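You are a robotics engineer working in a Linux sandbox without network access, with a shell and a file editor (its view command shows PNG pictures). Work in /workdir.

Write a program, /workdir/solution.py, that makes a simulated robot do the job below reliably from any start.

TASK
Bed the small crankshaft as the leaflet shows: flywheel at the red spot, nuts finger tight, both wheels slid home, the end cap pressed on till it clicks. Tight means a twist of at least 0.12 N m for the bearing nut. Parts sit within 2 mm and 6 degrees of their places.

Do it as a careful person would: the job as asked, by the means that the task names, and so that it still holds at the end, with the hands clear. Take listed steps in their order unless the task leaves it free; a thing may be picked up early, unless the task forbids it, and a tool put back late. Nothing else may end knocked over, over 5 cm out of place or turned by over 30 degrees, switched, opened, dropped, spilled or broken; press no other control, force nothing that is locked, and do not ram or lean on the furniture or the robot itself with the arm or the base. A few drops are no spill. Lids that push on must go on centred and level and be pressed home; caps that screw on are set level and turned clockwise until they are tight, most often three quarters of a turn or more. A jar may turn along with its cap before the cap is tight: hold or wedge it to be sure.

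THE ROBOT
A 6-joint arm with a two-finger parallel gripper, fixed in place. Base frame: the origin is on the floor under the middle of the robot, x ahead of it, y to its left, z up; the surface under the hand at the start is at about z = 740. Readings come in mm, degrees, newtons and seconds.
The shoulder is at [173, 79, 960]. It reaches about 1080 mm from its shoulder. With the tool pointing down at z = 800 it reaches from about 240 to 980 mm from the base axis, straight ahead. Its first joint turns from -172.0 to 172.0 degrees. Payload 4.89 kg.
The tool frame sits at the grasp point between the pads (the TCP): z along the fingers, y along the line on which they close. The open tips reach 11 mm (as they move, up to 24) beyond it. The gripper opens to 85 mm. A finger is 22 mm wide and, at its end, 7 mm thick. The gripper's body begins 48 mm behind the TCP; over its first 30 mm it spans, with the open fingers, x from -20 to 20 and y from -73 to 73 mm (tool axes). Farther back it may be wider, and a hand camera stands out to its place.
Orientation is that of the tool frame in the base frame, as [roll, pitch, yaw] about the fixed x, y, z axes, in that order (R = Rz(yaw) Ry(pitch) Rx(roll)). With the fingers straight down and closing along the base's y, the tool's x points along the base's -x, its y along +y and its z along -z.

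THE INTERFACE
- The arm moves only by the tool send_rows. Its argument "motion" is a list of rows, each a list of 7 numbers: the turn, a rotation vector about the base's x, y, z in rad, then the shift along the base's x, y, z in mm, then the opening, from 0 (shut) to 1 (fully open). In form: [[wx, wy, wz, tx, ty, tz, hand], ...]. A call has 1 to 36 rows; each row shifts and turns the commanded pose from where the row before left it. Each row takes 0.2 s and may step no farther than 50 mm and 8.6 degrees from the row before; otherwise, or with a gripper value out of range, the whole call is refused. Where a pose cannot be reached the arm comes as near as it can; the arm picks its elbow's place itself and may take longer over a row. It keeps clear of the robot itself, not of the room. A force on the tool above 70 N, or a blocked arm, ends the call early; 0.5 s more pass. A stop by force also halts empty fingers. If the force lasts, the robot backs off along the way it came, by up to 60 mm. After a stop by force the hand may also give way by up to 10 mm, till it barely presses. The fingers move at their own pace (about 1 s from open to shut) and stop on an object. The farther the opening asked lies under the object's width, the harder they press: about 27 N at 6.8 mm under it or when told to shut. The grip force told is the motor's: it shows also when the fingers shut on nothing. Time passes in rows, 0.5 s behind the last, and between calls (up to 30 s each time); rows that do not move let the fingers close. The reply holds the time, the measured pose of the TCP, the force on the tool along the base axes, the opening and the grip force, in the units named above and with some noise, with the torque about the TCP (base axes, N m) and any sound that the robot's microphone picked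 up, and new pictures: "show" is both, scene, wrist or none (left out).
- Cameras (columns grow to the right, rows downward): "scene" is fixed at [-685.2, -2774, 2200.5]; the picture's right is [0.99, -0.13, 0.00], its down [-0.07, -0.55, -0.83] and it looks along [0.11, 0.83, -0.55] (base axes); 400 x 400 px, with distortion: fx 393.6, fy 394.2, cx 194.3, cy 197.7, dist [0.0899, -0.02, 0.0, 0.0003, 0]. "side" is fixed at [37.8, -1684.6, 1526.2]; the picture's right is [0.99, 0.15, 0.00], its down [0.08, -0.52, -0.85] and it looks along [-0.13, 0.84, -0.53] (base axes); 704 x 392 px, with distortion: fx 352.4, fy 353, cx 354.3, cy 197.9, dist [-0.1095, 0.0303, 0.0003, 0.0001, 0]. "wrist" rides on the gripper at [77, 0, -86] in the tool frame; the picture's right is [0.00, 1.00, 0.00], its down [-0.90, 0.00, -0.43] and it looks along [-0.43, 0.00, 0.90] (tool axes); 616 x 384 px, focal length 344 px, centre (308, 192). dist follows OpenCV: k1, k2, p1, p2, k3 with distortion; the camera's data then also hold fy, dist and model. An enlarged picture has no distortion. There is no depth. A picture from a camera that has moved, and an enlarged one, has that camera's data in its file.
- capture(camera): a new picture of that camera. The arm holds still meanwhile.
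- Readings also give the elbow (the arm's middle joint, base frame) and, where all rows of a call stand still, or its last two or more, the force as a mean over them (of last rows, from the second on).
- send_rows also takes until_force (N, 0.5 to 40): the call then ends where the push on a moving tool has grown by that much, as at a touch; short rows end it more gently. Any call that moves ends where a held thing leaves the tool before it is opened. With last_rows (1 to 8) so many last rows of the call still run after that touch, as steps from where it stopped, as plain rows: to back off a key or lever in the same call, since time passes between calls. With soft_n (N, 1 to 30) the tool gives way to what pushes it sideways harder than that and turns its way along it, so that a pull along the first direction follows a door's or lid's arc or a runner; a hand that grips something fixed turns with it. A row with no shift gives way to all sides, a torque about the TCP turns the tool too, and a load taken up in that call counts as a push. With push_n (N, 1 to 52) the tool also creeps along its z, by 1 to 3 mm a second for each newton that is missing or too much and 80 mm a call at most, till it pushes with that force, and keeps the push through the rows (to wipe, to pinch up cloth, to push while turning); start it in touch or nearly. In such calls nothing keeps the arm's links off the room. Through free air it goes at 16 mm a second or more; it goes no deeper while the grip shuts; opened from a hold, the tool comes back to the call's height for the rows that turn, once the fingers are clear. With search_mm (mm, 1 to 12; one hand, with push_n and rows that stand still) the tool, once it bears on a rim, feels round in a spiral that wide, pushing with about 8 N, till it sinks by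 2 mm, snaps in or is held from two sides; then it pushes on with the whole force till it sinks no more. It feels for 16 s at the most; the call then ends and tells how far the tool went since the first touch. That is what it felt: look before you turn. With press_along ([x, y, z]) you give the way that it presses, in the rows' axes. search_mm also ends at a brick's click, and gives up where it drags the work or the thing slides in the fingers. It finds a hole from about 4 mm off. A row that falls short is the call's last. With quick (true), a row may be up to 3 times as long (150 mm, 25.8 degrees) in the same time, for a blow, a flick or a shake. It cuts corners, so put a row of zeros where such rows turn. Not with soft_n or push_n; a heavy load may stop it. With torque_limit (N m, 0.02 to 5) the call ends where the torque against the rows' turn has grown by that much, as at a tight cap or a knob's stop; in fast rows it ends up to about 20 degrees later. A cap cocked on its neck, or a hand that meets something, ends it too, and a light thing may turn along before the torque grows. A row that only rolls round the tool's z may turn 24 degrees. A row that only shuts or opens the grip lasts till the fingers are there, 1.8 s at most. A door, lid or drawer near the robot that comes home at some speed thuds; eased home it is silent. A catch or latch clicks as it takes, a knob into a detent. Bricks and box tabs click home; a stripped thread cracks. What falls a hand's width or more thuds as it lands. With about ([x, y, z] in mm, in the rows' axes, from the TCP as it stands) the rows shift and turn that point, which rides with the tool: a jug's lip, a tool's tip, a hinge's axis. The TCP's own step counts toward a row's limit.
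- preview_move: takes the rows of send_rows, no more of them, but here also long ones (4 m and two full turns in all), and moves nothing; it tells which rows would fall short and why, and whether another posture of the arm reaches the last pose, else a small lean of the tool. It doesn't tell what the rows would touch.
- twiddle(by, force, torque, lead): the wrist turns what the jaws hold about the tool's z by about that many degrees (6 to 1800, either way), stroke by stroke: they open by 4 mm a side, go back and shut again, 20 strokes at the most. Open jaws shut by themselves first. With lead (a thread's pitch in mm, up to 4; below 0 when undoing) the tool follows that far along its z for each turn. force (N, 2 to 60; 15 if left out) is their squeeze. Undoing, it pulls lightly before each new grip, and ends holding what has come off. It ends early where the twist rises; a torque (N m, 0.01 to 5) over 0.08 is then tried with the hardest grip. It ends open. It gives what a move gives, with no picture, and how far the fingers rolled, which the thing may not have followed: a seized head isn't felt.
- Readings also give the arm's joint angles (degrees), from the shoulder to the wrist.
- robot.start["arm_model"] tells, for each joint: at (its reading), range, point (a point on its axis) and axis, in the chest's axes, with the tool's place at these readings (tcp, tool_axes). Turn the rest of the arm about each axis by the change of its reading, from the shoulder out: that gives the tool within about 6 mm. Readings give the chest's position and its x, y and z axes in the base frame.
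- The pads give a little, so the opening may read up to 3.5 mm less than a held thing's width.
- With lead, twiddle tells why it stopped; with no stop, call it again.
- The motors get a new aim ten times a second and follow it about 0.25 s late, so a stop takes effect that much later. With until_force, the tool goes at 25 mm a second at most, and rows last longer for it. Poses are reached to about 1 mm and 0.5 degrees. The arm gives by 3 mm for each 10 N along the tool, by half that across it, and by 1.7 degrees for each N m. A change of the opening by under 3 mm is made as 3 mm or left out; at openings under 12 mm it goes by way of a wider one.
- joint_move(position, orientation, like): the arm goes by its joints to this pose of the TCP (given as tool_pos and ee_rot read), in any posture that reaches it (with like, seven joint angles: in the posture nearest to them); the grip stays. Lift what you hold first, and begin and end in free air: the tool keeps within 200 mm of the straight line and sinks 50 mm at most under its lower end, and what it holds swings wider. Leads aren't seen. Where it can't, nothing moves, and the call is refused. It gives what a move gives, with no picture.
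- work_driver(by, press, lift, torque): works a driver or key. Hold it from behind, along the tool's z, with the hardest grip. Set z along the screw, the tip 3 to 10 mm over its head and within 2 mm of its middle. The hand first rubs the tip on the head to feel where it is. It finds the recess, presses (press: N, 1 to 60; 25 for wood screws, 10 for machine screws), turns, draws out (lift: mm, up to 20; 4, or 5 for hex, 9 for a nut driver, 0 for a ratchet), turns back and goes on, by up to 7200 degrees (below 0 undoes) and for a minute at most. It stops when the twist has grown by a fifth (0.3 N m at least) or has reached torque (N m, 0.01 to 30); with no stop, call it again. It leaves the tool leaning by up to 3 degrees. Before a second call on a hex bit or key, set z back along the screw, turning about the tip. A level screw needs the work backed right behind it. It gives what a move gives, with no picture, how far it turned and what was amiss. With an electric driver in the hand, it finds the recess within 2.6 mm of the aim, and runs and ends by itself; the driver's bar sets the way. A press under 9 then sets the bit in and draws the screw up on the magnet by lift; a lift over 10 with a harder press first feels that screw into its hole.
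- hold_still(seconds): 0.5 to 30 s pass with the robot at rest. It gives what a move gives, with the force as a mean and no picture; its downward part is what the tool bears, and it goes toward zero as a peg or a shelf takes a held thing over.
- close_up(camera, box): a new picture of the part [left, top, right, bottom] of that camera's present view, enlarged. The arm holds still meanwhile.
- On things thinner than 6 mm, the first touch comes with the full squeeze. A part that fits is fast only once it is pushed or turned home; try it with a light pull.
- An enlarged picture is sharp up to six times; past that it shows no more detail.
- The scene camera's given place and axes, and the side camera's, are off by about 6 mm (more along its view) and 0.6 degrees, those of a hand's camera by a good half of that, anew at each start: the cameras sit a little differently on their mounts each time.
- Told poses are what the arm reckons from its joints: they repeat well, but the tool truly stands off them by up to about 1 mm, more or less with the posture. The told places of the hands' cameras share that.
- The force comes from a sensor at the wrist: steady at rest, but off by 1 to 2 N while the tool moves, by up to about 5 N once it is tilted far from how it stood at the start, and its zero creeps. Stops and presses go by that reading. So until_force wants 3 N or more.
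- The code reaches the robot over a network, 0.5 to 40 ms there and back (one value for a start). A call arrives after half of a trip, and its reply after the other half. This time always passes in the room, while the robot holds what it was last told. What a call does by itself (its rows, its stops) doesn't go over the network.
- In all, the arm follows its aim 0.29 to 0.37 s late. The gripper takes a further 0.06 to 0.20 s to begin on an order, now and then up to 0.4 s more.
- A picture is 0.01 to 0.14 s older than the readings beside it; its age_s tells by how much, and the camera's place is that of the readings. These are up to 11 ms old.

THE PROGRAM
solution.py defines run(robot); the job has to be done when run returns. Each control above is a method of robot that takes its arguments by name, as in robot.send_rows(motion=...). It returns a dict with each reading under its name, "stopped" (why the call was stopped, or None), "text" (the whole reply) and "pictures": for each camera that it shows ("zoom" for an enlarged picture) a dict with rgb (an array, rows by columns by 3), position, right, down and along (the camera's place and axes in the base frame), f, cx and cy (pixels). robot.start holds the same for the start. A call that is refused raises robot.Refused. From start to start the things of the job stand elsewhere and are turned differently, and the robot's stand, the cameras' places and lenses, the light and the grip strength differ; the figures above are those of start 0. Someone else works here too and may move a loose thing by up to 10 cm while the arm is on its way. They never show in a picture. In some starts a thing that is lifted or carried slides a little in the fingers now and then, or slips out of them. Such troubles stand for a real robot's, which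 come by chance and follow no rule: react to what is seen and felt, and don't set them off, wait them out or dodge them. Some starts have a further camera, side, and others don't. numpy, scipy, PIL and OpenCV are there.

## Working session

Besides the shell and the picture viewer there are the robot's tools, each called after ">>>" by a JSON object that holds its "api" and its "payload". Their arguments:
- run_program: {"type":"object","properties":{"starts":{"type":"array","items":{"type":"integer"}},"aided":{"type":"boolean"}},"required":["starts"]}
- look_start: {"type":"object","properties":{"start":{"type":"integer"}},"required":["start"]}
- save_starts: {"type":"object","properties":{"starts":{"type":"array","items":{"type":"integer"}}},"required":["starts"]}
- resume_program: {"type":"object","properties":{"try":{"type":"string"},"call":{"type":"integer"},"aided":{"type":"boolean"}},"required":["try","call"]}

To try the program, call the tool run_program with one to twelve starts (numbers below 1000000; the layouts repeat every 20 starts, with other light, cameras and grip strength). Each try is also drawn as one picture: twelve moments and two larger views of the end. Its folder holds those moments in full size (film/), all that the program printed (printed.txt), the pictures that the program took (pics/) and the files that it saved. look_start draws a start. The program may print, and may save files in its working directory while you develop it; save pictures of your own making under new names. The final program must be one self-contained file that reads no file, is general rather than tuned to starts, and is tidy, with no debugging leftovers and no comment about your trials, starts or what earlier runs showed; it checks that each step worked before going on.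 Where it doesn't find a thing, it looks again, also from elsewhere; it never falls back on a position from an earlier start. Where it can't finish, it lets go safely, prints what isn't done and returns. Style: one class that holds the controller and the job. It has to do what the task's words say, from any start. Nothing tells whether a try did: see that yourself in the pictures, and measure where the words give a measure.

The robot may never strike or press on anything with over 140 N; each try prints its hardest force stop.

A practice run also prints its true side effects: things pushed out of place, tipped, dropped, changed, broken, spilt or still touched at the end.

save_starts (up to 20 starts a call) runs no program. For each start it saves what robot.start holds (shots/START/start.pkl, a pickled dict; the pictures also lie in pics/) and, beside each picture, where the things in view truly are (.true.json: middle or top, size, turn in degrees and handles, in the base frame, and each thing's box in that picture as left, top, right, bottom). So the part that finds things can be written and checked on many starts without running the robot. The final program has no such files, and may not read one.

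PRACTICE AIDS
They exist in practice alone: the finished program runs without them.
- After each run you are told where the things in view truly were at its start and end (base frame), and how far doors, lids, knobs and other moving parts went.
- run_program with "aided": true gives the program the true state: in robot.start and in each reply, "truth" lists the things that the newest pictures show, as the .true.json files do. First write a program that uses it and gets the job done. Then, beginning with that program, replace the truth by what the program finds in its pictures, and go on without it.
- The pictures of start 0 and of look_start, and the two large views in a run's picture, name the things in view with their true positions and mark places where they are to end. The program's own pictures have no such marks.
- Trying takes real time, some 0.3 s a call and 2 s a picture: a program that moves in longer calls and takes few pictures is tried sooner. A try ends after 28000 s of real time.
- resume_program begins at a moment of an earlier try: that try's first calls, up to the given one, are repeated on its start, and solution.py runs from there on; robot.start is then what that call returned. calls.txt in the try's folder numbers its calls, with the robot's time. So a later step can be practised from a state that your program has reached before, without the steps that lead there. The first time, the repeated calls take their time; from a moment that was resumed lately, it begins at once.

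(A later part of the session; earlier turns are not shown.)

```bash
cd /workdir; grep -h -B2 -A1 "!! lose" runs/021*/log.txt /dev/null >/dev/null; for f in runs/021*/log.txt; do echo $f; grep -E "!! lose|remap|ASIDE|press |slide_on False|inspect None|offer False" $f | cut -c1-210; done
```

```text
runs/021_start62/log.txt
[133] offer False
[275] offer False
[285] !! lose nut [-164. -201.    6.] not held None
[294] remap [('nut', [-165.8, -197.1, 5.7, -29.9, -0.0, 0.0]), ('unkn', [-365.2, -210.1, -0.0, -45.0, -0.0, 0.0]), ('unkn', [-370.1, -494.4, -0.0, -45.0, -0.0, 0.0])]
[302] !! lose nut [-166. -196.  121.] DROP stopped in row 3: the held thing left the tool; the commanded pose is now the measured one
[303] offer False
[312] remap [('nut', [-165.0, -193.3, 5.6, -30.9, -0.0, 0.0]), ('unkn', [-365.1, -206.3, -0.0, -45.0, -0.0, 0.0]), ('unkn', [-370.1, -488.1, -0.0, -45.0, -0.0, 0.0])]
[319] !! lose nut [-165. -193.   54.] DROP stopped in row 5: the held thing left the tool; the commanded pose is now the measured one
[328] remap [('nut', [-165.0, -192.6, 5.7, -30.9, -0.0, 0.0]), ('unkn', [-365.1, -204.9, -0.0, -45.0, -0.0, 0.0]), ('unkn', [-370.0, -490.0, -0.0, -45.0, -0.0, 0.0])]
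[388] press clock: 1205.5 tool_pos: [601.0, 261.4, 872.7] ee_rot: [179.9, 0.4, -165.2] ft_force: [1.3, -0.3, 1.5] mean force: [0.01, -0.18, 6.63] wrist_torque: [0.02, 0.09, 0.02] width: 15.2 gripper_force: 42.6
runs/021_start63/log.txt
[222] offer False
[232] !! lose nut [-139. -128.    6.] not held None
[239] remap [('nut', [-142.3, -124.7, 5.6, -29.5, -0.0, 0.0]), ('unkn', [-365.1, -133.2, -0.0, -44.9, -0.0, 0.0])]
[320] offer False
[330] !! lose nut [-163. -127.    6.] not held None
[339] remap [('nut', [-166.3, -124.3, 5.7, -30.1, -0.0, 0.0]), ('unkn', [-365.2, -124.1, -0.0, -44.9, -0.0, 0.0]), ('unkn', [-369.2, -414.9, -0.0, -44.9, -0.0, 0.0])]
[378] press clock: 1178.7 tool_pos: [674.2, 191.8, 874.6] ee_rot: [-179.8, 0.1, -164.3] ft_force: [-0.5, 1.6, 8.2] mean force: [0.68, 1.94, 7.87] wrist_torque: [-0.23, 0.05, 0.02] width: 14.8 gripper_force: 29.
[378] slide_on False off [ 2.9 -1.7  4.5] F [1. 1. 8.] None
[382] offer False
runs/021_start64/log.txt
[96] offer False
[179] offer False
[313] == plan nut ([100.0, -184.8, 5.7, 48.8, -0.0, -0.0], 'cost 7.2', 'in_hand', [-7.8, -0.0, 22.2, 119.8, -3.7, -173.5], 31.5) ASIDE
runs/021_start65/log.txt
[85] == plan half bearing ([-27.2, -156.0, 8.4, 15.5, -0.0, -0.0], 'cost 5.4', 'in_hand', [-7.0, 0.0, 17.0, 90.0, 0.0, -180.0], 45) ASIDE
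[149] offer False
[232] press clock: 349.6 tool_pos: [659.6, -40.1, 863.9] ee_rot: [179.5, -2.0, 180.0] ft_force: [0.7, -0.2, 0.8] mean force: [0.0, 0.02, 5.36] wrist_torque: [0.03, 0.04, 0.03] width: 22.1 gripper_force: 36.6 jo
[340] press clock: 1100.8 tool_pos: [660.0, -138.5, 869.7] ee_rot: [-179.3, -0.7, 150.2] ft_force: [-0.4, -0.8, 0.9] mean force: [0.53, 0.21, 6.7] wrist_torque: [0.03, 0.02, 0.01] width: 15.1 gripper_force: 36.
runs/021_start66/log.txt
[83] == plan half bearing ([119.8, 259.4, 8.7, 148.3, 0.0, -0.0], 'cost 5.6', 'in_hand', [-7.0, 0.0, 17.0, 90.0, 0.0, -180.0], 45) ASIDE
[231] !! lose nut [ 100. -131.    6.] not held None
[238] remap [('nut', [49.2, -164.5, 5.7, 6.3, -0.0, 0.0])]
[245] !! lose nut [144. 140.  54.] DROP stopped in row 5: the held thing left the tool; the commanded pose is now the measured one
[256] remap [('nut', [145.2, 139.7, 5.6, 2.6, -0.0, 0.0])]
[362] press clock: 1199.8 tool_pos: [560.1, -190.3, 868.9] ee_rot: [-179.9, 0.2, 150.1] ft_force: [-0.8, -0.7, 1.2] mean force: [-0.9, -0.33, 7.49] wrist_torque: [0.07, -0.07, 0.02] width: 14.7 gripper_force: 3
runs/021_start68/log.txt
[278] == plan nut ([139.7, -224.4, 5.5, 40.8, 0.0, -0.0], 'cost 3.0', 'in_hand', [-3.4, -0.0, 24.9, 36.0, -31.8, 159.0], 29) ASIDE
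[331] press clock: 1131.2 tool_pos: [609.5, -189.7, 868.8] ee_rot: [179.8, -2.4, 149.9] ft_force: [-1.3, 0.3, 0.9] mean force: [-0.75, 0.16, 7.78] wrist_torque: [0.0, -0.17, 0.02] width: 15.3 gripper_force: 34.
[335] == plan oiler ([83.7, 95.8, 7.1, 86.8, 0.0, 88.0], 'cost 0.5', 'in_hand', [0.0, -0.0, 23.1, 90.0, 0.0, -92.0], 27) ASIDE
runs/021_start70/log.txt
[71] !! lose half bearing [-25. 222.  53.] DROP stopped in row 5: the held thing left the tool; the commanded pose is now the measured one
[78] remap [('half', [-24.2, 223.2, 8.5, -2.2, -0.0, 0.0])]
[300] offer False
[310] !! lose nut [-165. -296.    6.] not held None
[317] remap [('nut', [-165.2, -291.5, 5.7, -29.7, 0.0, 0.0]), ('unkn', [-365.2, -305.1, -0.0, -45.0, 0.0, 0.0])]
runs/021_start72/log.txt
[143] offer False
[225] press clock: 346.0 tool_pos: [468.9, -455.5, 860.1] ee_rot: [-179.7, 21.0, 135.2] ft_force: [0.3, 0.9, -1.0] mean force: [0.6, 1.59, 4.39] wrist_torque: [-0.1, 0.02, -0.07] width: 22.1 gripper_force: 41.6
[286] offer False
[307] offer False
[317] !! lose nut [-187.  351.    6.] not held None
[328] remap [('nut', [-192.3, 352.1, 5.6, 44.3, -0.0, -0.0]), ('unkn', [-365.9, 381.1, -0.0, 45.2, -0.0, -0.0]), ('unkn', [-369.0, 156.8, -0.0, 45.2, -0.0, -0.0])]
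[362] offer False
[428] press clock: 1254.7 tool_pos: [474.2, -460.2, 870.7] ee_rot: [-179.6, 0.2, 119.8] ft_force: [0.9, -0.3, 0.3] mean force: [-0.24, 0.57, 6.55] wrist_torque: [-0.08, 0.06, -0.02] width: 15.4 gripper_force: 4
runs/021_start74/log.txt
[134] offer False
[189] !! lose keep [-188.  180.  120.] DROP stopped in row 3: the held thing left the tool; the commanded pose is now the measured one
[190] offer False
[197] remap [('keep', [-198.8, 90.3, 4.3, 163.5, 0.0, 0.0]), ('unkn', [-367.0, 145.8, -0.0, 0.2, -0.0, -0.0])]
[225] !! lose keep [123. 355.   4.] not held None
[236] remap [('keep', [36.8, 395.9, 4.5, 9.7, -0.0, -0.0])]
[332] !! lose nut [ 72.  95. 121.] DROP stopped in row 3: the held thing left the tool; the commanded pose is now the measured one
[333] offer False
[340] remap [('nut', [73.0, 94.9, 5.6, 19.6, -0.0, -0.0])]
[352] offer False
[362] !! lose nut [-69. 208.   5.] not held None
[373] remap [('nut', [-77.6, 209.3, 5.6, 14.5, -0.0, -0.0]), ('unkn', [-367.7, 140.5, -0.0, 0.2, -0.0, -0.0]), ('unkn', [-368.9, 324.0, -0.0, 0.2, -0.0, -0.0])]
runs/021_start75/log.txt
[133] offer False
runs/021_start78/log.txt
[134] offer False
[250] !! lose nut [188.  20.  54.] DROP stopped in row 5: the held thing left the tool; the commanded pose is now the measured one
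[257] remap [('nut', [187.5, 20.0, 5.7, 52.4, -0.0, -0.0])]
[327] !! lose oiler [162.  68.  14.] not held None
[334] remap [('oile', [132.9, 161.2, 13.9, 0.1, -0.0, 180.0])]
[351] press clock: 1149.5 tool_pos: [562.2, -141.1, 869.9] ee_rot: [179.4, -3.2, 149.9] ft_force: [1.1, 0.1, -0.2] mean force: [0.66, 0.1, 6.91] wrist_torque: [-0.03, 0.12, 0.0] width: 15.1 gripper_force: 37.2 
[355] == plan oiler ([132.9, 161.2, 13.9, 0.1, -0.0, 180.0], 'cost 4.7', 'in_hand', [2.8, 0.0, 25.9, -125.3, 30.0, 35.3], 27) ASIDE
[364] !! lose oiler [133. 162.  14.] not held None
[375] remap [('oile', [127.3, 157.1, 13.9, 0.1, -0.0, 180.0])]
[375] == plan oiler ([127.3, 157.1, 13.9, 0.1, -0.0, 180.0], 'cost 4.6', 'in_hand', [-2.8, -0.0, 25.9, 159.2, -43.1, 14.5], 27) ASIDE
[391] == plan oiler ([220.0, 280.0, 7.1, -44.9, -0.0, 88.0], 'cost 0.6', 'in_hand', [-0.0, 0.0, 23.1, -90.0, 0.0, -92.0], 27) ASIDE
[394] !! lose oiler [221. 281.   7.] not held None
[404] remap [('oile', [226.1, 285.9, 6.9, -44.0, -0.0, 88.0])]
[404] == plan oiler ([226.1, 285.9, 6.9, -44.0, -0.0, 88.0], 'cost 1.1', 'in_hand', [0.0, 0.0, 23.1, 90.0, 0.0, -92.0], 27) ASIDE
[417] == plan oiler ([220.0, 280.0, 7.1, 90.1, 0.0, 88.0], 'cost 0.4', 'in_hand', [0.0, 0.0, 23.1, 90.0, 0.0, -92.0], 27) ASIDE
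[429] == plan oiler ([220.0, 280.0, 7.1, 90.1, 0.0, 88.0], 'cost 0.4', 'in_hand', [0.0, 0.0, 23.1, 90.0, 0.0, -92.0], 27) ASIDE
[441] == plan oiler ([220.0, 280.0, 7.1, 90.1, 0.0, 88.0], 'cost 0.4', 'in_hand', [0.0, 0.0, 23.1, 90.0, 0.0, -92.0], 27) ASIDE
[444] !! lose oiler [220. 281.   7.] not held None
[454] remap [('oile', [219.6, 282.1, 7.0, 91.2, 0.0, 88.0])]
[454] == plan oiler ([219.6, 282.1, 7.0, 91.2, 0.0, 88.0], 'cost 1.4', 'in_hand', [0.0, 0.0, 23.1, 90.0, 0.0, -107.0], 27) ASIDE
runs/021_start79/log.txt
[215] !! lose nut [ 27.   1. 161.] DROP stopped in row 7: the held thing left the tool; the commanded pose is now the measured one
[216] offer False
[223] remap [('nut', [183.9, -72.0, 5.6, 5.3, -0.0, -0.0])]
[231] !! lose nut [184. -71. 121.] DROP stopped in row 3: the held thing left the tool; the commanded pose is now the measured one
[232] offer False
[240] remap [('nut', [228.5, -102.6, 8.6, -8.5, -30.0, 90.0])]
[252] offer False
[262] !! lose nut [-142.   64.    5.] not held None
[271] remap [('nut', [-145.7, 65.3, 5.4, 14.9, -0.0, -0.0]), ('unkn', [-367.1, 252.6, -0.0, -0.0, -0.0, -0.0]), ('unkn', [-364.9, -101.5, -0.0, -0.0, -0.0, -0.0])]
[307] offer False
[317] !! lose nut [-139.   -8.    6.] not held None
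[326] remap [('nut', [-143.3, -7.3, 5.5, 0.1, -0.0, -0.0]), ('unkn', [-370.8, 163.2, -0.0, -0.0, -0.0, -0.0]), ('unkn', [-365.1, -221.8, -0.0, -0.0, -0.0, -0.0])]
```

```bash
cd /workdir && ls && wc -l src/* && cat src/a_geom.py
```

```text
dev
pics
runs
shots
solution.py
src
start0
  680 src/a_geom.py
  216 src/b_arm.py
   91 src/c_map.py
   87 src/d_parts.py
  111 src/e_plan.py
  230 src/f_work.py
 1415 total
"""Beds the small crankshaft in its base, in the order that the leaflet gives.

Everything is found with the wrist camera, by fitting edge models of the kit's
parts to its pictures. Lengths are in mm and angles in degrees; a pose is a
4 x 4 matrix in the robot's base frame unless it is said to be in another.
"""
import itertools
from collections import Counter
from types import SimpleNamespace as Bag

import cv2
import numpy as np
from numpy.linalg import inv, norm
from scipy import ndimage
from scipy.spatial import ConvexHull
from scipy.spatial.transform import Rotation

X, Y, Z = np.eye(3)


# ---------------------------------------------------------------- geometry

def frame(x=0.0, y=0.0, z=0.0, yaw=0.0, pitch=0.0, roll=0.0):
    pose = np.eye(4)
    pose[:3, :3] = Rotation.from_euler('xyz', [roll, pitch, yaw], degrees=True).as_matrix()
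    pose[:3, 3] = x, y, z
    return pose


def nudge(change):
    """The pose for a shift and a rotation vector, six numbers in all."""
    pose = frame(*change[:3])
    pose[:3, :3] = Rotation.from_rotvec(change[3:], degrees=True).as_matrix()
    return pose


def moved(pose, shift):
    pose = pose.copy()
    pose[:3, 3] += shift
    return pose


def placed(pose, point):
    return moved(pose, point - pose[:3, 3])


def carry(pose, points):
    return np.asarray(points, float) @ pose[:3, :3].T + pose[:3, 3]


def turn_between(a, b):
    return Rotation.from_matrix(b[:3, :3] @ a[:3, :3].T).as_rotvec(degrees=True)


def heading(vector):
    return np.degrees(np.arctan2(vector[1], vector[0]))


def wrap(angle, period=360):
    return (angle + period / 2) % period - period / 2


def unit(vector):
    return vector / norm(vector)


def block(xs, ys, zs):
    return np.array(list(itertools.product(xs, ys, zs)), float)


def polygon(centre, radius, axis, count, start=0.0, span=360.0):
    """Points on a circle about the x, y or z axis (0, 1, 2), with their tangents."""
    angle = np.radians(start + np.arange(count) * span / count)
    first, second = [k for k in range(3) if k != axis]
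    marks = np.zeros((count, 6))
    marks[:, :3] = centre
    marks[:, first] += radius * np.cos(angle)
    marks[:, second] += radius * np.sin(angle)
    marks[:, 3 + first], marks[:, 3 + second] = -np.sin(angle), np.cos(angle)
    return marks


def ring(centre, radius, axis=2):
    return polygon(centre, radius, axis, int(np.clip(3 * radius, 14, 60)))


def line(a, b, trim=1.0):
    """Points along a straight edge, with their tangents."""
    a, b = np.array(a, float), np.array(b, float)
    length, way = norm(b - a), unit(b - a)
    count = int(np.clip(length / 2, 1, 8 + length / 10))
    steps = trim + (np.arange(count) + 0.5) / count * (length - 2 * trim)
    return np.hstack([a + steps[:, None] * way, np.tile(way, (count, 1))])


def outline(corners, z, closed=True, trim=1.0):
    ends = zip(corners, list(corners[1:]) + list(corners[:1]) * closed)
    return np.vstack([line((*a, z), (*b, z), trim) for a, b in ends])


def rectangle(xs, ys, z):
    return outline([(xs[0], ys[0]), (xs[1], ys[0]), (xs[1], ys[1]), (xs[0], ys[1])], z, trim=2)


def uprights(corners, low, high):
    return np.vstack([line((*c, low), (*c, high)) for c in corners])


def rod(axis, low, high, radius, at=(0, 0)):
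    return np.insert(np.array(at, float), axis, low), np.insert(np.array(at, float), axis, high), radius


def flanks(rods, eye):
    """The lines along which round bars end, as seen from the eye."""
    marks = []
    for a, b, radius in rods:
        way = unit(b - a)
        towards = eye - a - way * ((eye - a) @ way)
        if norm(towards) > 2 * radius:
            cos = radius / norm(towards)
            aside = np.sqrt(1 - cos ** 2) * np.cross(way, unit(towards))
            for side in (-1, 1):
                offset = radius * (cos * unit(towards) + side * aside)
                marks.append(line(a + offset, b + offset))
    return marks


def skin(corners, spacing=3.0):
    """Points all over the surface of a convex body."""
    points = []
    for a, b, c in corners[ConvexHull(corners).simplices]:
        count = int(max(norm(b - a), norm(c - a), norm(c - b)) / spacing) + 1
        i, j = np.triu_indices(count + 1)
        points.append(a + np.outer(i / count, b - a) + np.outer(1 - j / count, c - a))
    points = np.vstack(points)
    return points[np.unique(np.round(points / spacing), axis=0, return_index=True)[1]]


def shape(solids=(), edges=(), rods=(), bars=(), spacing=2.0):
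    """A model: convex solids, edges to look for, and round rods (bars have no edges)."""
    solids = list(solids)
    for a, b, radius in list(rods) + list(bars):
        axis = int(np.abs(b - a).argmax())
        solids.append(np.vstack([polygon(end, radius, axis, 16)[:, :3] for end in (a, b)]))
    corners = np.vstack(solids)
    return Bag(solids=solids, rods=list(rods), corners=corners,
               edges=np.vstack([np.zeros((0, 6)), *edges]),
               faces=[np.unique(ConvexHull(s).equations.round(5), axis=0) for s in solids],
               skin=np.vstack([corners] + [skin(s, spacing) for s in solids]),
               size=norm(corners, axis=1).max())


def screened(points, eye, faces):
    """Which points are hidden from the eye by convex bodies, given by their faces."""
    hidden = np.zeros(len(points), bool)
    for planes in faces:
        height = points @ planes[:, :3].T + planes[:, 3] + 0.45
        rise = (eye - points) @ planes[:, :3].T
        cut = -height / np.where(np.abs(rise) < 1e-9, 1e-9, rise)
        enters = np.where(rise <= -1e-9, cut, 0).max(1).clip(0)
        leaves = np.where(rise > -1e-9, cut, 1).min(1).clip(None, 1)
        hidden |= enters < leaves
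    return hidden


# ---------------------------------------------------------------- the kit

PEDESTAL_Y = 50.0     # the base's frame has y along the shaft, the red spot at -y
STUD_X = 27.0
SHAFT_Z = 75.0
PEDESTAL_TOP = 93.0
STUD_TOP = 111.5
RED_SPOT = (-36.0, -98.0, 12.5)
NUT_TORQUE = 0.24     # N m: finger tight, and well over the least that is asked
SIDES = (-1, 1)


def base_shape():
    solids = [block((-55, 55), (-120, 120), (0, 12)), block((-47, 47), (-74, 74), (12, 21.5))]
    edges = [rectangle((-54.5, 54.5), (-119.4, 119.4), 12.2), ring(RED_SPOT, 12)]
    rods = []
    for y in (-PEDESTAL_Y, PEDESTAL_Y):
        solids.append(block((-38, 38), (y - 11, y + 11), (21, 57)))
        for side in SIDES:
            solids.append(block((side * 13.5, side * 38), (y - 11, y + 11), (57, PEDESTAL_TOP)))
            edges.append(rectangle((side * 13.9, side * 37.7), (y - 10.75, y + 10.75), 93.1))
            edges.append(line((-12, y + side * 10.75, 57.1), (12, y + side * 10.75, 57.1)))
            rods.append(rod(2, PEDESTAL_TOP + 8, STUD_TOP - 1, 4, (side * STUD_X, y)))
    return shape(solids, edges, rods, spacing=3)


def bearing_shape():
    """Channel up and along y."""
    half = [(7.2, -14), (16.5, -14), (16.5, -11.5), (13, -11.5), (13, 11.5), (16.5, 11.5), (16.5, 14), (7.2, 14)]
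    solids, edges = [block((-13, 13), (-14, 14), (-9, 2))], []
    for side in SIDES:
        corners = [(side * x, y) for x, y in half]
        solids += [block((side * 7, side * 13), (-14, 14), (-9, 9)),
                   block((side * 13, side * 16.5), (-14, -11.5), (-9, 9)),
                   block((side * 13, side * 16.5), (11.5, 14), (-9, 9))]
        edges += [outline(corners, 9, trim=0.5), outline(corners, -9, False, 0.5),
                  line((-7, side * 14, -9), (7, side * 14, -9)),
                  uprights([corners[1], corners[6]], -9, 9),
                  polygon((0, side * 14, 9), 7.2, 1, 8, 190, 180)]
    return shape(solids, edges)


def keep_shape():
    corners = [(-39, -7), (-35, -11), (35, -11), (39, -7), (39, 7), (35, 11), (-35, 11), (-39, 7)]
    edges = []
    for z, side in itertools.product((-5, 5), SIDES):
        edges += [line((-33, side * 11, z), (33, side * 11, z)), line((side * 39, -6, z), (side * 39, 6, z)),
                  ring((side * STUD_X, 0, z), 4.45)]
    edges += [ring((0, 0, z), 3.36) for z in (-5, 5)]
    return shape([np.array([(*c, z) for c in corners for z in (-5, 5)], float)], edges)


def nut_shape():
    """Two flats face along y. The sides mirror the table, so that little but the top shows."""
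    corners = polygon((0, 0, 0), 9.8, 2, 6)[:, :2]
    return shape([np.array([(*c, z) for c in corners for z in (-5.5, 5.5)])],
                 [outline(corners, 5.4), ring((0, 0, 5.4), 4.35), uprights(corners, -2, 2)])


def oiler_shape():
    """Stem down."""
    return shape(edges=[ring((0, 0, 14), 7.4), ring((0, 0, -4.5), 7), ring((0, 0, -14), 2.9)],
                 rods=[rod(2, -14, -5, 3), rod(2, -5, 10, 7), rod(2, 10.5, 14, 7.5)])


def crankshaft_shape():
    """Along y, the red collar at -y, the crank hanging down."""
    rods = [rod(1, -104, -68, 6), rod(1, -68, -36, 7), rod(1, -32, -18, 7),
            rod(1, 18, 32, 7), rod(1, 36, 68, 7), rod(1, 68, 98, 5)]
    bars = [rod(1, -35.7, -32, 9.5), rod(1, 32, 35.7, 9.5), rod(1, -8, 8, 7, (0, -22))]
    edges = [ring((0, y, 0), r, 1) for y, r in ((-103.8, 5.6), (-29, 7), (-21, 7), (97.8, 4.6))]
    solids = []
    for side in SIDES:
        edges += [polygon((0, side * y, 0), 13.8, 1, 12, 7, 180) for y in (8, 18)]
        solids.append(np.vstack([polygon((0, side * y, z), r, 1, 16)[:, :3]
                                 for y in (8, 18) for z, r in ((0, 14), (-22, 12))]))
    return shape(solids, edges, rods, bars)


def flywheel_shape():
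    return shape(edges=[ring((0, side * y, 0), r, 1) for side in SIDES for y, r in ((8, 49.7), (8, 42), (12, 11.7))],
                 rods=[rod(1, -8, 8, 50), rod(1, -12, -8, 12), rod(1, 8, 12, 12)])


def cap_shape():
    """Open towards +y."""
    cone = np.vstack([polygon((0, y, 0), r, 1, 16)[:, :3] for y, r in ((-10, 7.2), (-6, 11))])
    return shape([cone], [ring((0, -10, 0), 7.2, 1), ring((0, -6, 0), 11, 1), ring((0, 10, 0), 10.8, 1)],
                 [rod(1, -6, 10, 11)])


def pinion_shape():
    """The hub towards +y."""
    return shape(edges=[ring((0, 12, 0), 9.7, 1), ring((0, 0, 0), 10, 1), ring((0, 0, 0), 17, 1),
                        ring((0, -12, 0), 17, 1)],
                 rods=[rod(1, 0, 12, 10), rod(1, -12, 0, 17.5)])


def stand_shape(ys, peg, low, high):
    """A block with a peg, in the frame of the part that hangs on it."""
    corners = list(itertools.product((-25, 25), ys))
    return shape([block((-25, 25), ys, (low, high))],
                 [rectangle((-24.6, 24.6), (ys[0] + 0.4, ys[1] - 0.4), high - 0.4), uprights(corners, low + 8, high - 2)],
                 bars=[rod(1, *peg, 4.5)], spacing=3)


def cradle_shape():
    solids, edges = [block((-20, 20), (-57, 57), (-44, -38))], []
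    for x, y in itertools.product(SIDES, SIDES):
        solids += [block((x * 7.5, x * 20), (y * 43, y * 57), (-38, 0.7)),
                   block((0, x * 20), (y * 43, y * 57), (-38, -7))]
        edges.append(rectangle((x * 8, x * 19.7), (y * 43.3, y * 56.7), 0.4))
    return shape(solids, edges, spacing=3)


def rack_shape():
    return shape([block((-45, 45), (-14, 14), (-15, 0))],
                 [rectangle((-45, 45), (-14, 14), 0)] + [ring((side * 25, 0, 0), 3.4) for side in SIDES], spacing=3)


def leaflet_shape(width):
    """A board that leans back from its front edge, which lies along y."""
    profile = [(-1, 0), (-1, 7), (148, 268), (156, 268), (195, 0)]
    return shape([np.array([(x, side * width / 2, z) for x, z in profile for side in SIDES])], spacing=5)


def pillar_shape(points, height):
    """Something unknown that covers these points of the table."""
    corners = np.vstack([points[:, :2] + (dx, dy) for dx in SIDES for dy in SIDES])
    corners = corners[ConvexHull(corners).vertices]
    return shape([np.array([(*c, z) for c in corners for z in (0, height)])], spacing=3 if height < 50 else 12)


def joined(a, b):
    return Bag(edges=np.vstack([a.edges, b.edges]), rods=a.rods + b.rods, faces=a.faces + b.faces,
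               size=max(a.size, b.size))


SHAPES = {
    'base': base_shape(), 'half bearing': bearing_shape(), 'keep': keep_shape(), 'nut': nut_shape(),
    'oiler': oiler_shape(), 'crankshaft': crankshaft_shape(), 'flywheel': flywheel_shape(),
    'end cap': cap_shape(), 'pinion': pinion_shape(), 'rack': rack_shape(),
}
STANDS = {    # what the part waits on, and the height of the part's axis there
    'crankshaft': (cradle_shape(), 44.0),
    'flywheel': (stand_shape((13, 37), (-5, 13), -61, 13), 61.0),
    'end cap': (stand_shape((11, 35), (0, 11), -44, 12), 44.0),
    'pinion': (stand_shape((-37, -13), (-13, 5), -44, 12), 44.0),
}
RESTS = {    # how a part can lie: its turn, the height of its middle, and the yaw after which it looks the same
    'half bearing': [(frame(), 9, 180), (frame(pitch=180), 9, 180), (frame(pitch=90), 16.5, 360),
                     (frame(roll=90), 14, 360)],
    'keep': [(frame(), 5, 180), (frame(roll=90), 11, 180)],
    'nut': [(frame(), 5.5, 60), (frame(roll=90) @ frame(yaw=30), 8.5, 360)],
    'oiler': [(frame(), 14, 0), (frame(roll=88), 7.1, 360), (frame(roll=180), 14, 0)],
    'end cap': [(frame(), 11, 360), (frame(roll=90), 10, 0), (frame(roll=-90), 10, 0)],
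    'pinion': [(frame(), 17.5, 360), (frame(roll=90), 12, 0), (frame(roll=-90), 12, 0)],
}


def turns_about(axis, count):
    return [nudge(np.r_[0, 0, 0, axis * 360 * k / count]) for k in range(count)]


TWINS = {    # the turns that leave a part as it was
    'half bearing': turns_about(Z, 2), 'keep': [a @ b for a in turns_about(X, 2) for b in turns_about(Z, 2)],
    'nut': turns_about(Z, 6), 'oiler': turns_about(Z, 24), 'crankshaft': [frame()], 'flywheel': [frame()],
    'end cap': turns_about(Y, 24), 'pinion': turns_about(Y, 24),
}
GRIPS = {    # closing axis, width, a point between the pads, how far the tips go past it, and a cost
    'half bearing': [(Y, 28, 0 * X, depth, cost) for depth, cost in ((6, 0), (2, 0.2), (-2, 0.4))]
    + [(X, 33, 7 * Y, depth, cost) for depth, cost in ((6, 5), (0, 6))],
    'keep': [(Y, 22, x * X, 3, x / 12) for x in (0, 14, 26)] + [(X, 78, 0 * X, 3, 6)],
    'nut': [(X, 17, 0 * X, 3.5, 0), (X, 17, 0 * X, 0, 2), (Y, 19.5, 0 * X, 3.5, 2.5)],
    'oiler': [(Y, 15, 0 * X, 1, 0), (Y, 15, 6 * Z, 1, 1.5)],
    'crankshaft': [(X, 28, 0 * X, 9, 0)],
    'flywheel': [(Y, 16, 46 * Z, 16, 0)],
    'end cap': [(X, 22, -3 * Y, 7, 0)],
    'pinion': [(X, 20, 13 * Y, 7, 0)],
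}
WAYS_ON = {'flywheel': Y, 'end cap': Y, 'pinion': -Y}    # all else goes on downwards


def step(kind, place, entry, early=0.0):
    """A part's place on the base, how far before it the two first meet, and how far before it the hand stops."""
    return Bag(kind=kind, place=place, way=WAYS_ON.get(kind, -Z), entry=entry, early=early,
               most_lean={'nut': 4, 'half bearing': 25, 'keep': 32}.get(kind, 48))
< truncated lines 368-388 >
...rd < -0.7)


# ---------------------------------------------------------------- the hand

DOWN = frame(pitch=180)    # fingers down and closing along y, the camera on the robot's side
SHOULDER = np.array([60.0, 0.0, 960.0])    # where the arm's first two axes meet
CAMERA_TILT = 25.5
TABLE_Z = 740.0
HOVER = 55.0      # how far back from a grip the hand looks at the part
RELEASE = 8.0     # how much the fingers open to let go


def tip_length(opening):
    """How far the fingertips reach beyond the TCP."""
    return 24.1 - 57.15 * (1 - np.sqrt(1 - ((opening / 2 - 5.3) / 57.15) ** 2))


def hand_boxes(opening):
    """The gripper and the wrist as boxes in the tool frame: their least and greatest corners."""
    tip, half = tip_length(opening), opening / 2
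    boxes = [((-20, -73, -100), (20, 73, -62)), ((-38, -38, -160), (38, 38, -85)),
             ((-53, -18, -125), (98, 18, -78)), ((-60, -60, -300), (60, 60, -160)),
             ((-19, -half - 36, -62), (19, half + 36, tip - 52))]
    for side in SIDES:
        for width, out, low, high in ((11, 7, 0, 7), (11, 13, 7, 37), (18, 16, 37, 42), (18, 32, 42, 54)):
            ys = sorted((side * half, side * (half + out)))
            boxes.append(((-width, ys[0], tip - high), (width, ys[1], tip - low)))
    return np.array(boxes, float)


def hand_things(tool, opening):
    """The fingers, as far as they hide things from the camera."""
    solids = [block(*box.T) for box in hand_boxes(opening)[4:]]
    faces = [np.c_[np.r_[np.eye(3), -np.eye(3)], np.r_[-s.max(0), s.min(0)]] for s in solids]
    return [Bag(shape=Bag(solids=solids, faces=faces, size=120.0), pose=tool)]


def pad_shape(opening):
    """The light sides of the two pads, which face the camera."""
    tip, edges = tip_length(opening), []
    for side in SIDES:
        ys, zs = side * (opening / 2 + np.array([1.58, 6.65])), tip - np.array([3.0, 37.2])
        edges += [line((11, y, zs[0]), (11, y, zs[1])) for y in ys]
        edges += [line((11, ys[0], z), (11, ys[1], z), 0.3) for z in zs] * 4
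    return Bag(edges=np.vstack(edges), rods=[], faces=[], size=60.0)


def posture(tool):
    """The arm's bearing, the reach that it has to spare, the turn of its wrist, and its last cross link."""
    wrist = tool[:3, 3] - 242 * tool[:3, 2] - SHOULDER
    radius = np.hypot(*wrist[:2])
    bearing = np.arctan2(wrist[1], wrist[0]) - np.arcsin(min(134 / radius, 1))
    across = np.array([-np.sin(bearing), np.cos(bearing), 0])
    outward = unit(np.cross(tool[:3, 2], across))
    link = wrist - 100 * outward - np.outer((0, 67, 134), across)
    hand = carry(tool, ((0, 0, 20), (98, 0, -100), (0, 73, -80), (0, -73, -80)))
    return Bag(bearing=np.degrees(bearing), link=link + SHOULDER,
               spare=min(819 - norm(link[2]), norm(link[2]) - 182, radius - 200, norm(hand[:, :2], axis=1).min() - 220),
               turn=heading((tool[:3, 1] @ np.cross(outward, tool[:3, 2]), -tool[:3, 1] @ outward)))


def reachable(tool, spare=8):
    arm = posture(tool)
    return arm.spare > spare and abs(arm.turn) < 160


def strain(tool):
    """A cost for how awkward the pose is."""
    arm = posture(tool)
    return lean_of(tool) / 15 + abs(arm.turn) / 200 + max(0, 50 - arm.spare) / 40


def way_between(start, end, count):
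    """Poses along a straight line, the wrist turning the way that its range allows."""
    ends = []
    for tool in (start, end):
        axis = np.cross(-Z, tool[:3, 2])
        lean = axis / max(norm(axis), 1e-9) * np.degrees(np.arctan2(norm(axis), -tool[2, 2]))
        yaw = heading((nudge(np.r_[0, 0, 0, -lean]) @ tool @ DOWN)[:2, 0])
        arm = posture(tool)
        ends.append(np.r_[tool[:3, 3], lean, arm.bearing + arm.turn + wrap(yaw - arm.bearing - arm.turn)])
    if count is None:
        return norm(ends[1][:3] - ends[0][:3]), norm(ends[1][3:6] - ends[0][3:6]) + abs(ends[1][6] - ends[0][6])
    return [nudge(step[:6]) @ frame(yaw=step[6]) @ DOWN for step in np.linspace(*ends, count + 1)[1:]]


def lowest(tool, boxes):
    return (np.minimum(boxes[:, 0] * tool[2, :3], boxes[:, 1] * tool[2, :3]).sum(1) + tool[2, 3]).min()


def lean_of(tool):
    return np.degrees(np.arccos(np.clip(-tool[2, 2], -1, 1)))


def box_round(part, pose):
    corners = carry(pose, part.shape.corners)
    return np.array([[corners.min(0), corners.max(0)]])


def box_distance(points, boxes):
    """The least distance of the points from the boxes; below zero inside one."""
    least = 25.0
    points = points[((points > boxes[:, 0].min(0) - least) & (points < boxes[:, 1].max(0) + least)).all(1)]
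    for low, high in boxes if len(points) else ():
        beyond = np.maximum(low - points, points - high)
        near = beyond[beyond.max(1) < least]
        if len(near):
            least = min(least, (norm(near.clip(0), axis=1) + near.max(1).clip(None, 0)).min())
    return least


def arm_gap(tool, boxes, cloud, table):
    """How far the hand stays from the cloud, and the arm's last links from the cloud and the table."""
    gap = box_distance(carry(inv(tool), cloud), boxes)
    if lean_of(tool) > 20:
        link = posture(tool).link
        gap = min(gap, link[0, 2] - table - 72, norm(cloud[:, None] - link, axis=2).min(initial=999) - 80)
    return gap


# ---------------------------------------------------------------- pictures

def project(view, points):
    seen = carry(inv(view.pose), points)
    return view.f * seen[..., :2] / seen[..., 2:].clip(1) + view.centre


def on_level(view, pixels, z):
    """Where the rays through these pixels meet a level plane."""
    flat = (np.asarray(pixels, float) - view.centre) / view.f
    rays = np.concatenate([flat, np.ones_like(flat[..., :1])], -1) @ view.pose[:3, :3].T
    return view.pose[:3, 3] + rays * (z - view.pose[2, 3]) / rays[..., 2:].clip(None, -1e-3)


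def in_picture(view, pixels, margin=3):
    return ((pixels > margin) & (pixels < np.array(view.image.shape[1::-1]) - 1 - margin)).all(-1)


def pick_pixels(image, pixels):
    column = np.rint(pixels[..., 0]).astype(int).clip(0, image.shape[1] - 1)
    return image[np.rint(pixels[..., 1]).astype(int).clip(0, image.shape[0] - 1), column]


def silhouette(view, things, grow=0.0):
    """The pixels that these things cover, grown by so many mm."""
    mask = np.zeros(view.image.shape[:2], np.uint8)
    for thing in things:
        for solid in thing.shape.solids:
            corners = carry(thing.pose, solid)
            depth = carry(inv(view.pose), corners)[:, 2]
            if depth.max() > 20 and depth.min() > 2:
                hull = cv2.convexHull(np.rint(project(view, corners).clip(-2e4, 2e4)).astype(np.int32))
                cv2.fillConvexPoly(mask, hull, 1)
                cv2.polylines(mask, [hull], True, 1, int(np.clip(2 * grow * view.f / depth.mean(), 1, 60)))
    return mask > 0


def tints(image):
    """Log brightness, red against blue, and green against the two."""
    red, green, blue = np.log(cv2.GaussianBlur(image, (0, 0), 0.8) + 8).transpose(2, 0, 1)
    return np.stack([(red + green + blue) / 3, red - blue, green - (red + blue) / 2], -1)


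def foreground(view, table_tint):
    """The pixels that do not have the table's colour."""
    tint = tints(view.image) - np.r_[0, table_tint]
    plain = (np.abs(tint[..., 1]) < 0.15) & (np.abs(tint[..., 2] + 0.1 * tint[..., 1]) < 0.04)
    return ~plain | (tint[..., 0] > np.median(tint[..., 0][plain] if plain.any() else 0) + 0.5)


def edge_maps(view):
    """How strongly an edge shows at each pixel, for eight directions of its normal."""
    if view.maps is None:
        smooth = cv2.GaussianBlur(view.image, (0, 0), 0.8)
        dx, dy = (cv2.Sobel(smooth, -1, *order) / 8 for order in ((1, 0), (0, 1)))
        even, odd = (dx * dx - dy * dy).sum(2), 2 * (dx * dy).sum(2)
        maps = []
        for angle in np.arange(8) * np.pi / 4:
            strength = np.sqrt((even * np.cos(angle) + odd * np.sin(angle)).clip(0))
            strength = np.float32(strength ** 2 / (strength ** 2 + 9.0 ** 2))
            maps.append(cv2.GaussianBlur(strength, (0, 0), 1.0))
        view.maps = np.stack(maps, -1)
    return view.maps


def visible_edges(view, thing, others=()):
    """The thing's edge points that the view should show: their places, pixels and normals."""
    eye = view.pose[:3, 3]
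    own_eye = carry(inv(thing.pose), eye)
    marks = np.vstack([thing.shape.edges, *flanks(thing.shape.rods, own_eye)])
    marks = marks[~screened(marks[:, :3], own_eye, thing.shape.faces)]
    points = carry(thing.pose, marks[:, :3])
    pixels = project(view, points)
    along = project(view, points + 0.1 * marks[:, 3:] @ thing.pose[:3, :3].T) - pixels
    length = norm(along, axis=1)
    shown = in_picture(view, pixels) & (length > 0.03 * view.f / norm(points - eye, axis=1))
    way = unit(eye - thing.pose[:3, 3])
    for other in others:
        apart = other.pose[:3, 3] - thing.pose[:3, 3]
        if other is not thing and norm(apart - way * max(apart @ way, 0)) < thing.shape.size + other.shape.size:
            back = inv(other.pose)
            shown &= ~screened(carry(back, points), carry(back, eye), other.shape.faces)
    normals = along[:, ::-1] * (-1, 1) / length[:, None].clip(1e-9)
    return marks[shown, :3], pixels[shown], normals[shown]


def nearest_edges(view, pixels, normals, reach):
    """How far along each normal the picture's edge lies, and whether there is one."""
    steps = np.arange(-reach - 1, reach + 1.01, 0.5)
    profile = 0
    for aside in (-1.5, 0, 1.5):
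        grid = np.float32(pixels[:, None] + normals[:, None] * steps[:, None]
                          + aside * (normals[:, ::-1] * (-1, 1))[:, None])
        profile += cv2.remap(view.image, grid[..., 0], grid[..., 1], cv2.INTER_LINEAR,
                             borderMode=cv2.BORDER_REPLICATE) / 3
    slope, steps = norm(profile[:, 2:] - profile[:, :-2], axis=2), steps[1:-1]
    peak = np.zeros(slope.shape, bool)
    peak[:, 1:-1] = (slope[:, 1:-1] >= slope[:, 2:]) & (slope[:, 1:-1] > slope[:, :-2])
    best = (peak * slope * np.exp(-(steps / reach) ** 2)).argmax(1).clip(1, len(steps) - 2)
    rows = np.arange(len(pixels))
    before, top, after = (slope[rows, best + k] for k in (-1, 0, 1))
    fine = (0.5 * (before - after) / np.minimum(before - 2 * top + after, -1e-6)).clip(-1, 1)
    return steps[best] + 0.5 * fine, peak[rows, best] & (top > 5)


def edge_misses(view, thing, others, reach):
    """How far the picture's edges lie off the thing's, in pixels, and how that changes with
    the thing's pose and the camera's; also pixels per mm and the number of edges sought."""
    own, pixels, normals = visible_edges(view, thing, others)
    if not len(own):
        return np.zeros(0), np.zeros((0, 12)), np.zeros(0), 0
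    arm = own @ thing.pose[:3, :3].T
    seen = carry(inv(view.pose), arm + thing.pose[:3, 3])
    scale = view.f / seen[:, 2]
    misses, found = nearest_edges(view, pixels, normals, max(2.0, reach * np.median(scale)))
    in_camera = scale[:, None] * np.c_[normals, -(normals * seen[:, :2]).sum(1) / seen[:, 2]]
    in_room = in_camera @ view.pose[:3, :3].T
    slopes = np.c_[in_room, np.radians(np.cross(arm, in_room)), -in_camera, -np.radians(np.cross(seen, in_camera))]
    return misses[found], slopes[found], scale[found], len(own)


def fit(views, thing, spread, others=(), reaches=(3.0, 2.0, 1.2, 0.8, 0.8), axes=np.eye(3), anchors=()):
    """Moves the thing till its edges lie on those in the pictures; gives the share found.

    spread tells how far it may shift and turn along the axes, and reaches how
    far off edges are sought in each round. With anchors, pairs of a view and a
    thing of known pose, the camera's mount is corrected in all the views too.
    """
    axes = axes[:3, :3]
    weight = 1 / np.maximum(np.r_[spread, np.array([4, 4, 6, 0.6, 0.6, 0.6]) * bool(anchors)], 1e-4) ** 2
    total, share = np.zeros(12), 0.0
    for reach in reaches:
        sets = [edge_misses(view, thing, [*others, *view.hand], reach) for view in views]
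        for view, anchor in anchors if reach < 2 else ():
            sets.append(edge_misses(view, anchor, (), reach))
            sets[-1][1][:, :6] = 0
        sought = sum(each[3] for each in sets)
        if sought < 12:
            return 0.0
        misses, slopes, scales = (np.concatenate([each[k] for each in sets]) for k in range(3))
        slopes = np.c_[slopes[:, :3] @ axes, slopes[:, 3:6] @ axes, slopes[:, 6:]]
        change, width = np.zeros(12), np.maximum(0.7, reach * scales / 4)
        for _ in range(6):
            trust = 0.5 / (width ** 2 + (misses - slopes @ change) ** 2)
            change = np.linalg.solve(slopes.T * trust @ slopes + np.diag(weight),
                                     slopes.T * trust @ misses - weight * total)
        total += change
        share = (np.abs(misses - slopes @ change) < np.maximum(1.0, 0.45 * scales)).sum() / sought
        turn = nudge(np.r_[0, 0, 0, axes @ change[3:6]])
        thing.pose = placed(turn @ thing.pose, thing.pose[:3, 3] + axes @ change[:3])
        for view in [*views, *(view for view, _ in anchors)] if anchors else ():
            view.pose = view.pose @ nudge(change[6:])
    return share


def support(views, thing, others=()):
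    """How many of the thing's edge points the pictures show, and how many they should."""
    sets = [edge_misses(view, thing, [*others, *view.hand], 0.8) for view in views]
    return (sum((np.abs(misses) < np.maximum(1.0, 0.45 * scales)).sum() for misses, _, scales, _ in sets),
            sum(each[3] for each in sets))


def merit(views, thing, others=()):
    found, sought = support(views, thing, others)
    return found - 1.3 * (sought - found)


def sweep(views, model, poses, radius, step, ways=(X, Y)):
    """Slides each pose about; gives its best score and pose, the best first."""
    steps = np.arange(-radius, radius + 0.01, step)
    shifts = np.array([a * ways[0] + b * ways[1] for a in steps for b in steps])
    results = []
    for pose in poses:
        score, count = np.zeros(len(shifts)), 0
        for view in views:
            own, pixels, normals = visible_edges(view, Bag(shape=model, pose=pose), view.hand)
            thin = slice(None, None, len(own) // 150 + 1)
            points, pixels, normals = carry(pose, own[thin]), pixels[thin], normals[thin]
            slope = np.stack([project(view, points + way) - pixels for way in (X, Y, Z)], 0)
            spots = np.rint(pixels + np.tensordot(shifts, slope, 1)).astype(int)
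            maps = edge_maps(view)
            direction = np.rint(np.arctan2(normals[:, 1], normals[:, 0]) * 8 / np.pi).astype(int) % 8
            score += maps[spots[..., 1].clip(0, maps.shape[0] - 1), spots[..., 0].clip(0, maps.shape[1] - 1),
                          direction].sum(1)
            count += len(points)
        results.append((score.max() / (count + 10), moved(pose, shifts[score.argmax()])))
    return sorted(results, key=lambda result: -result[0])
```

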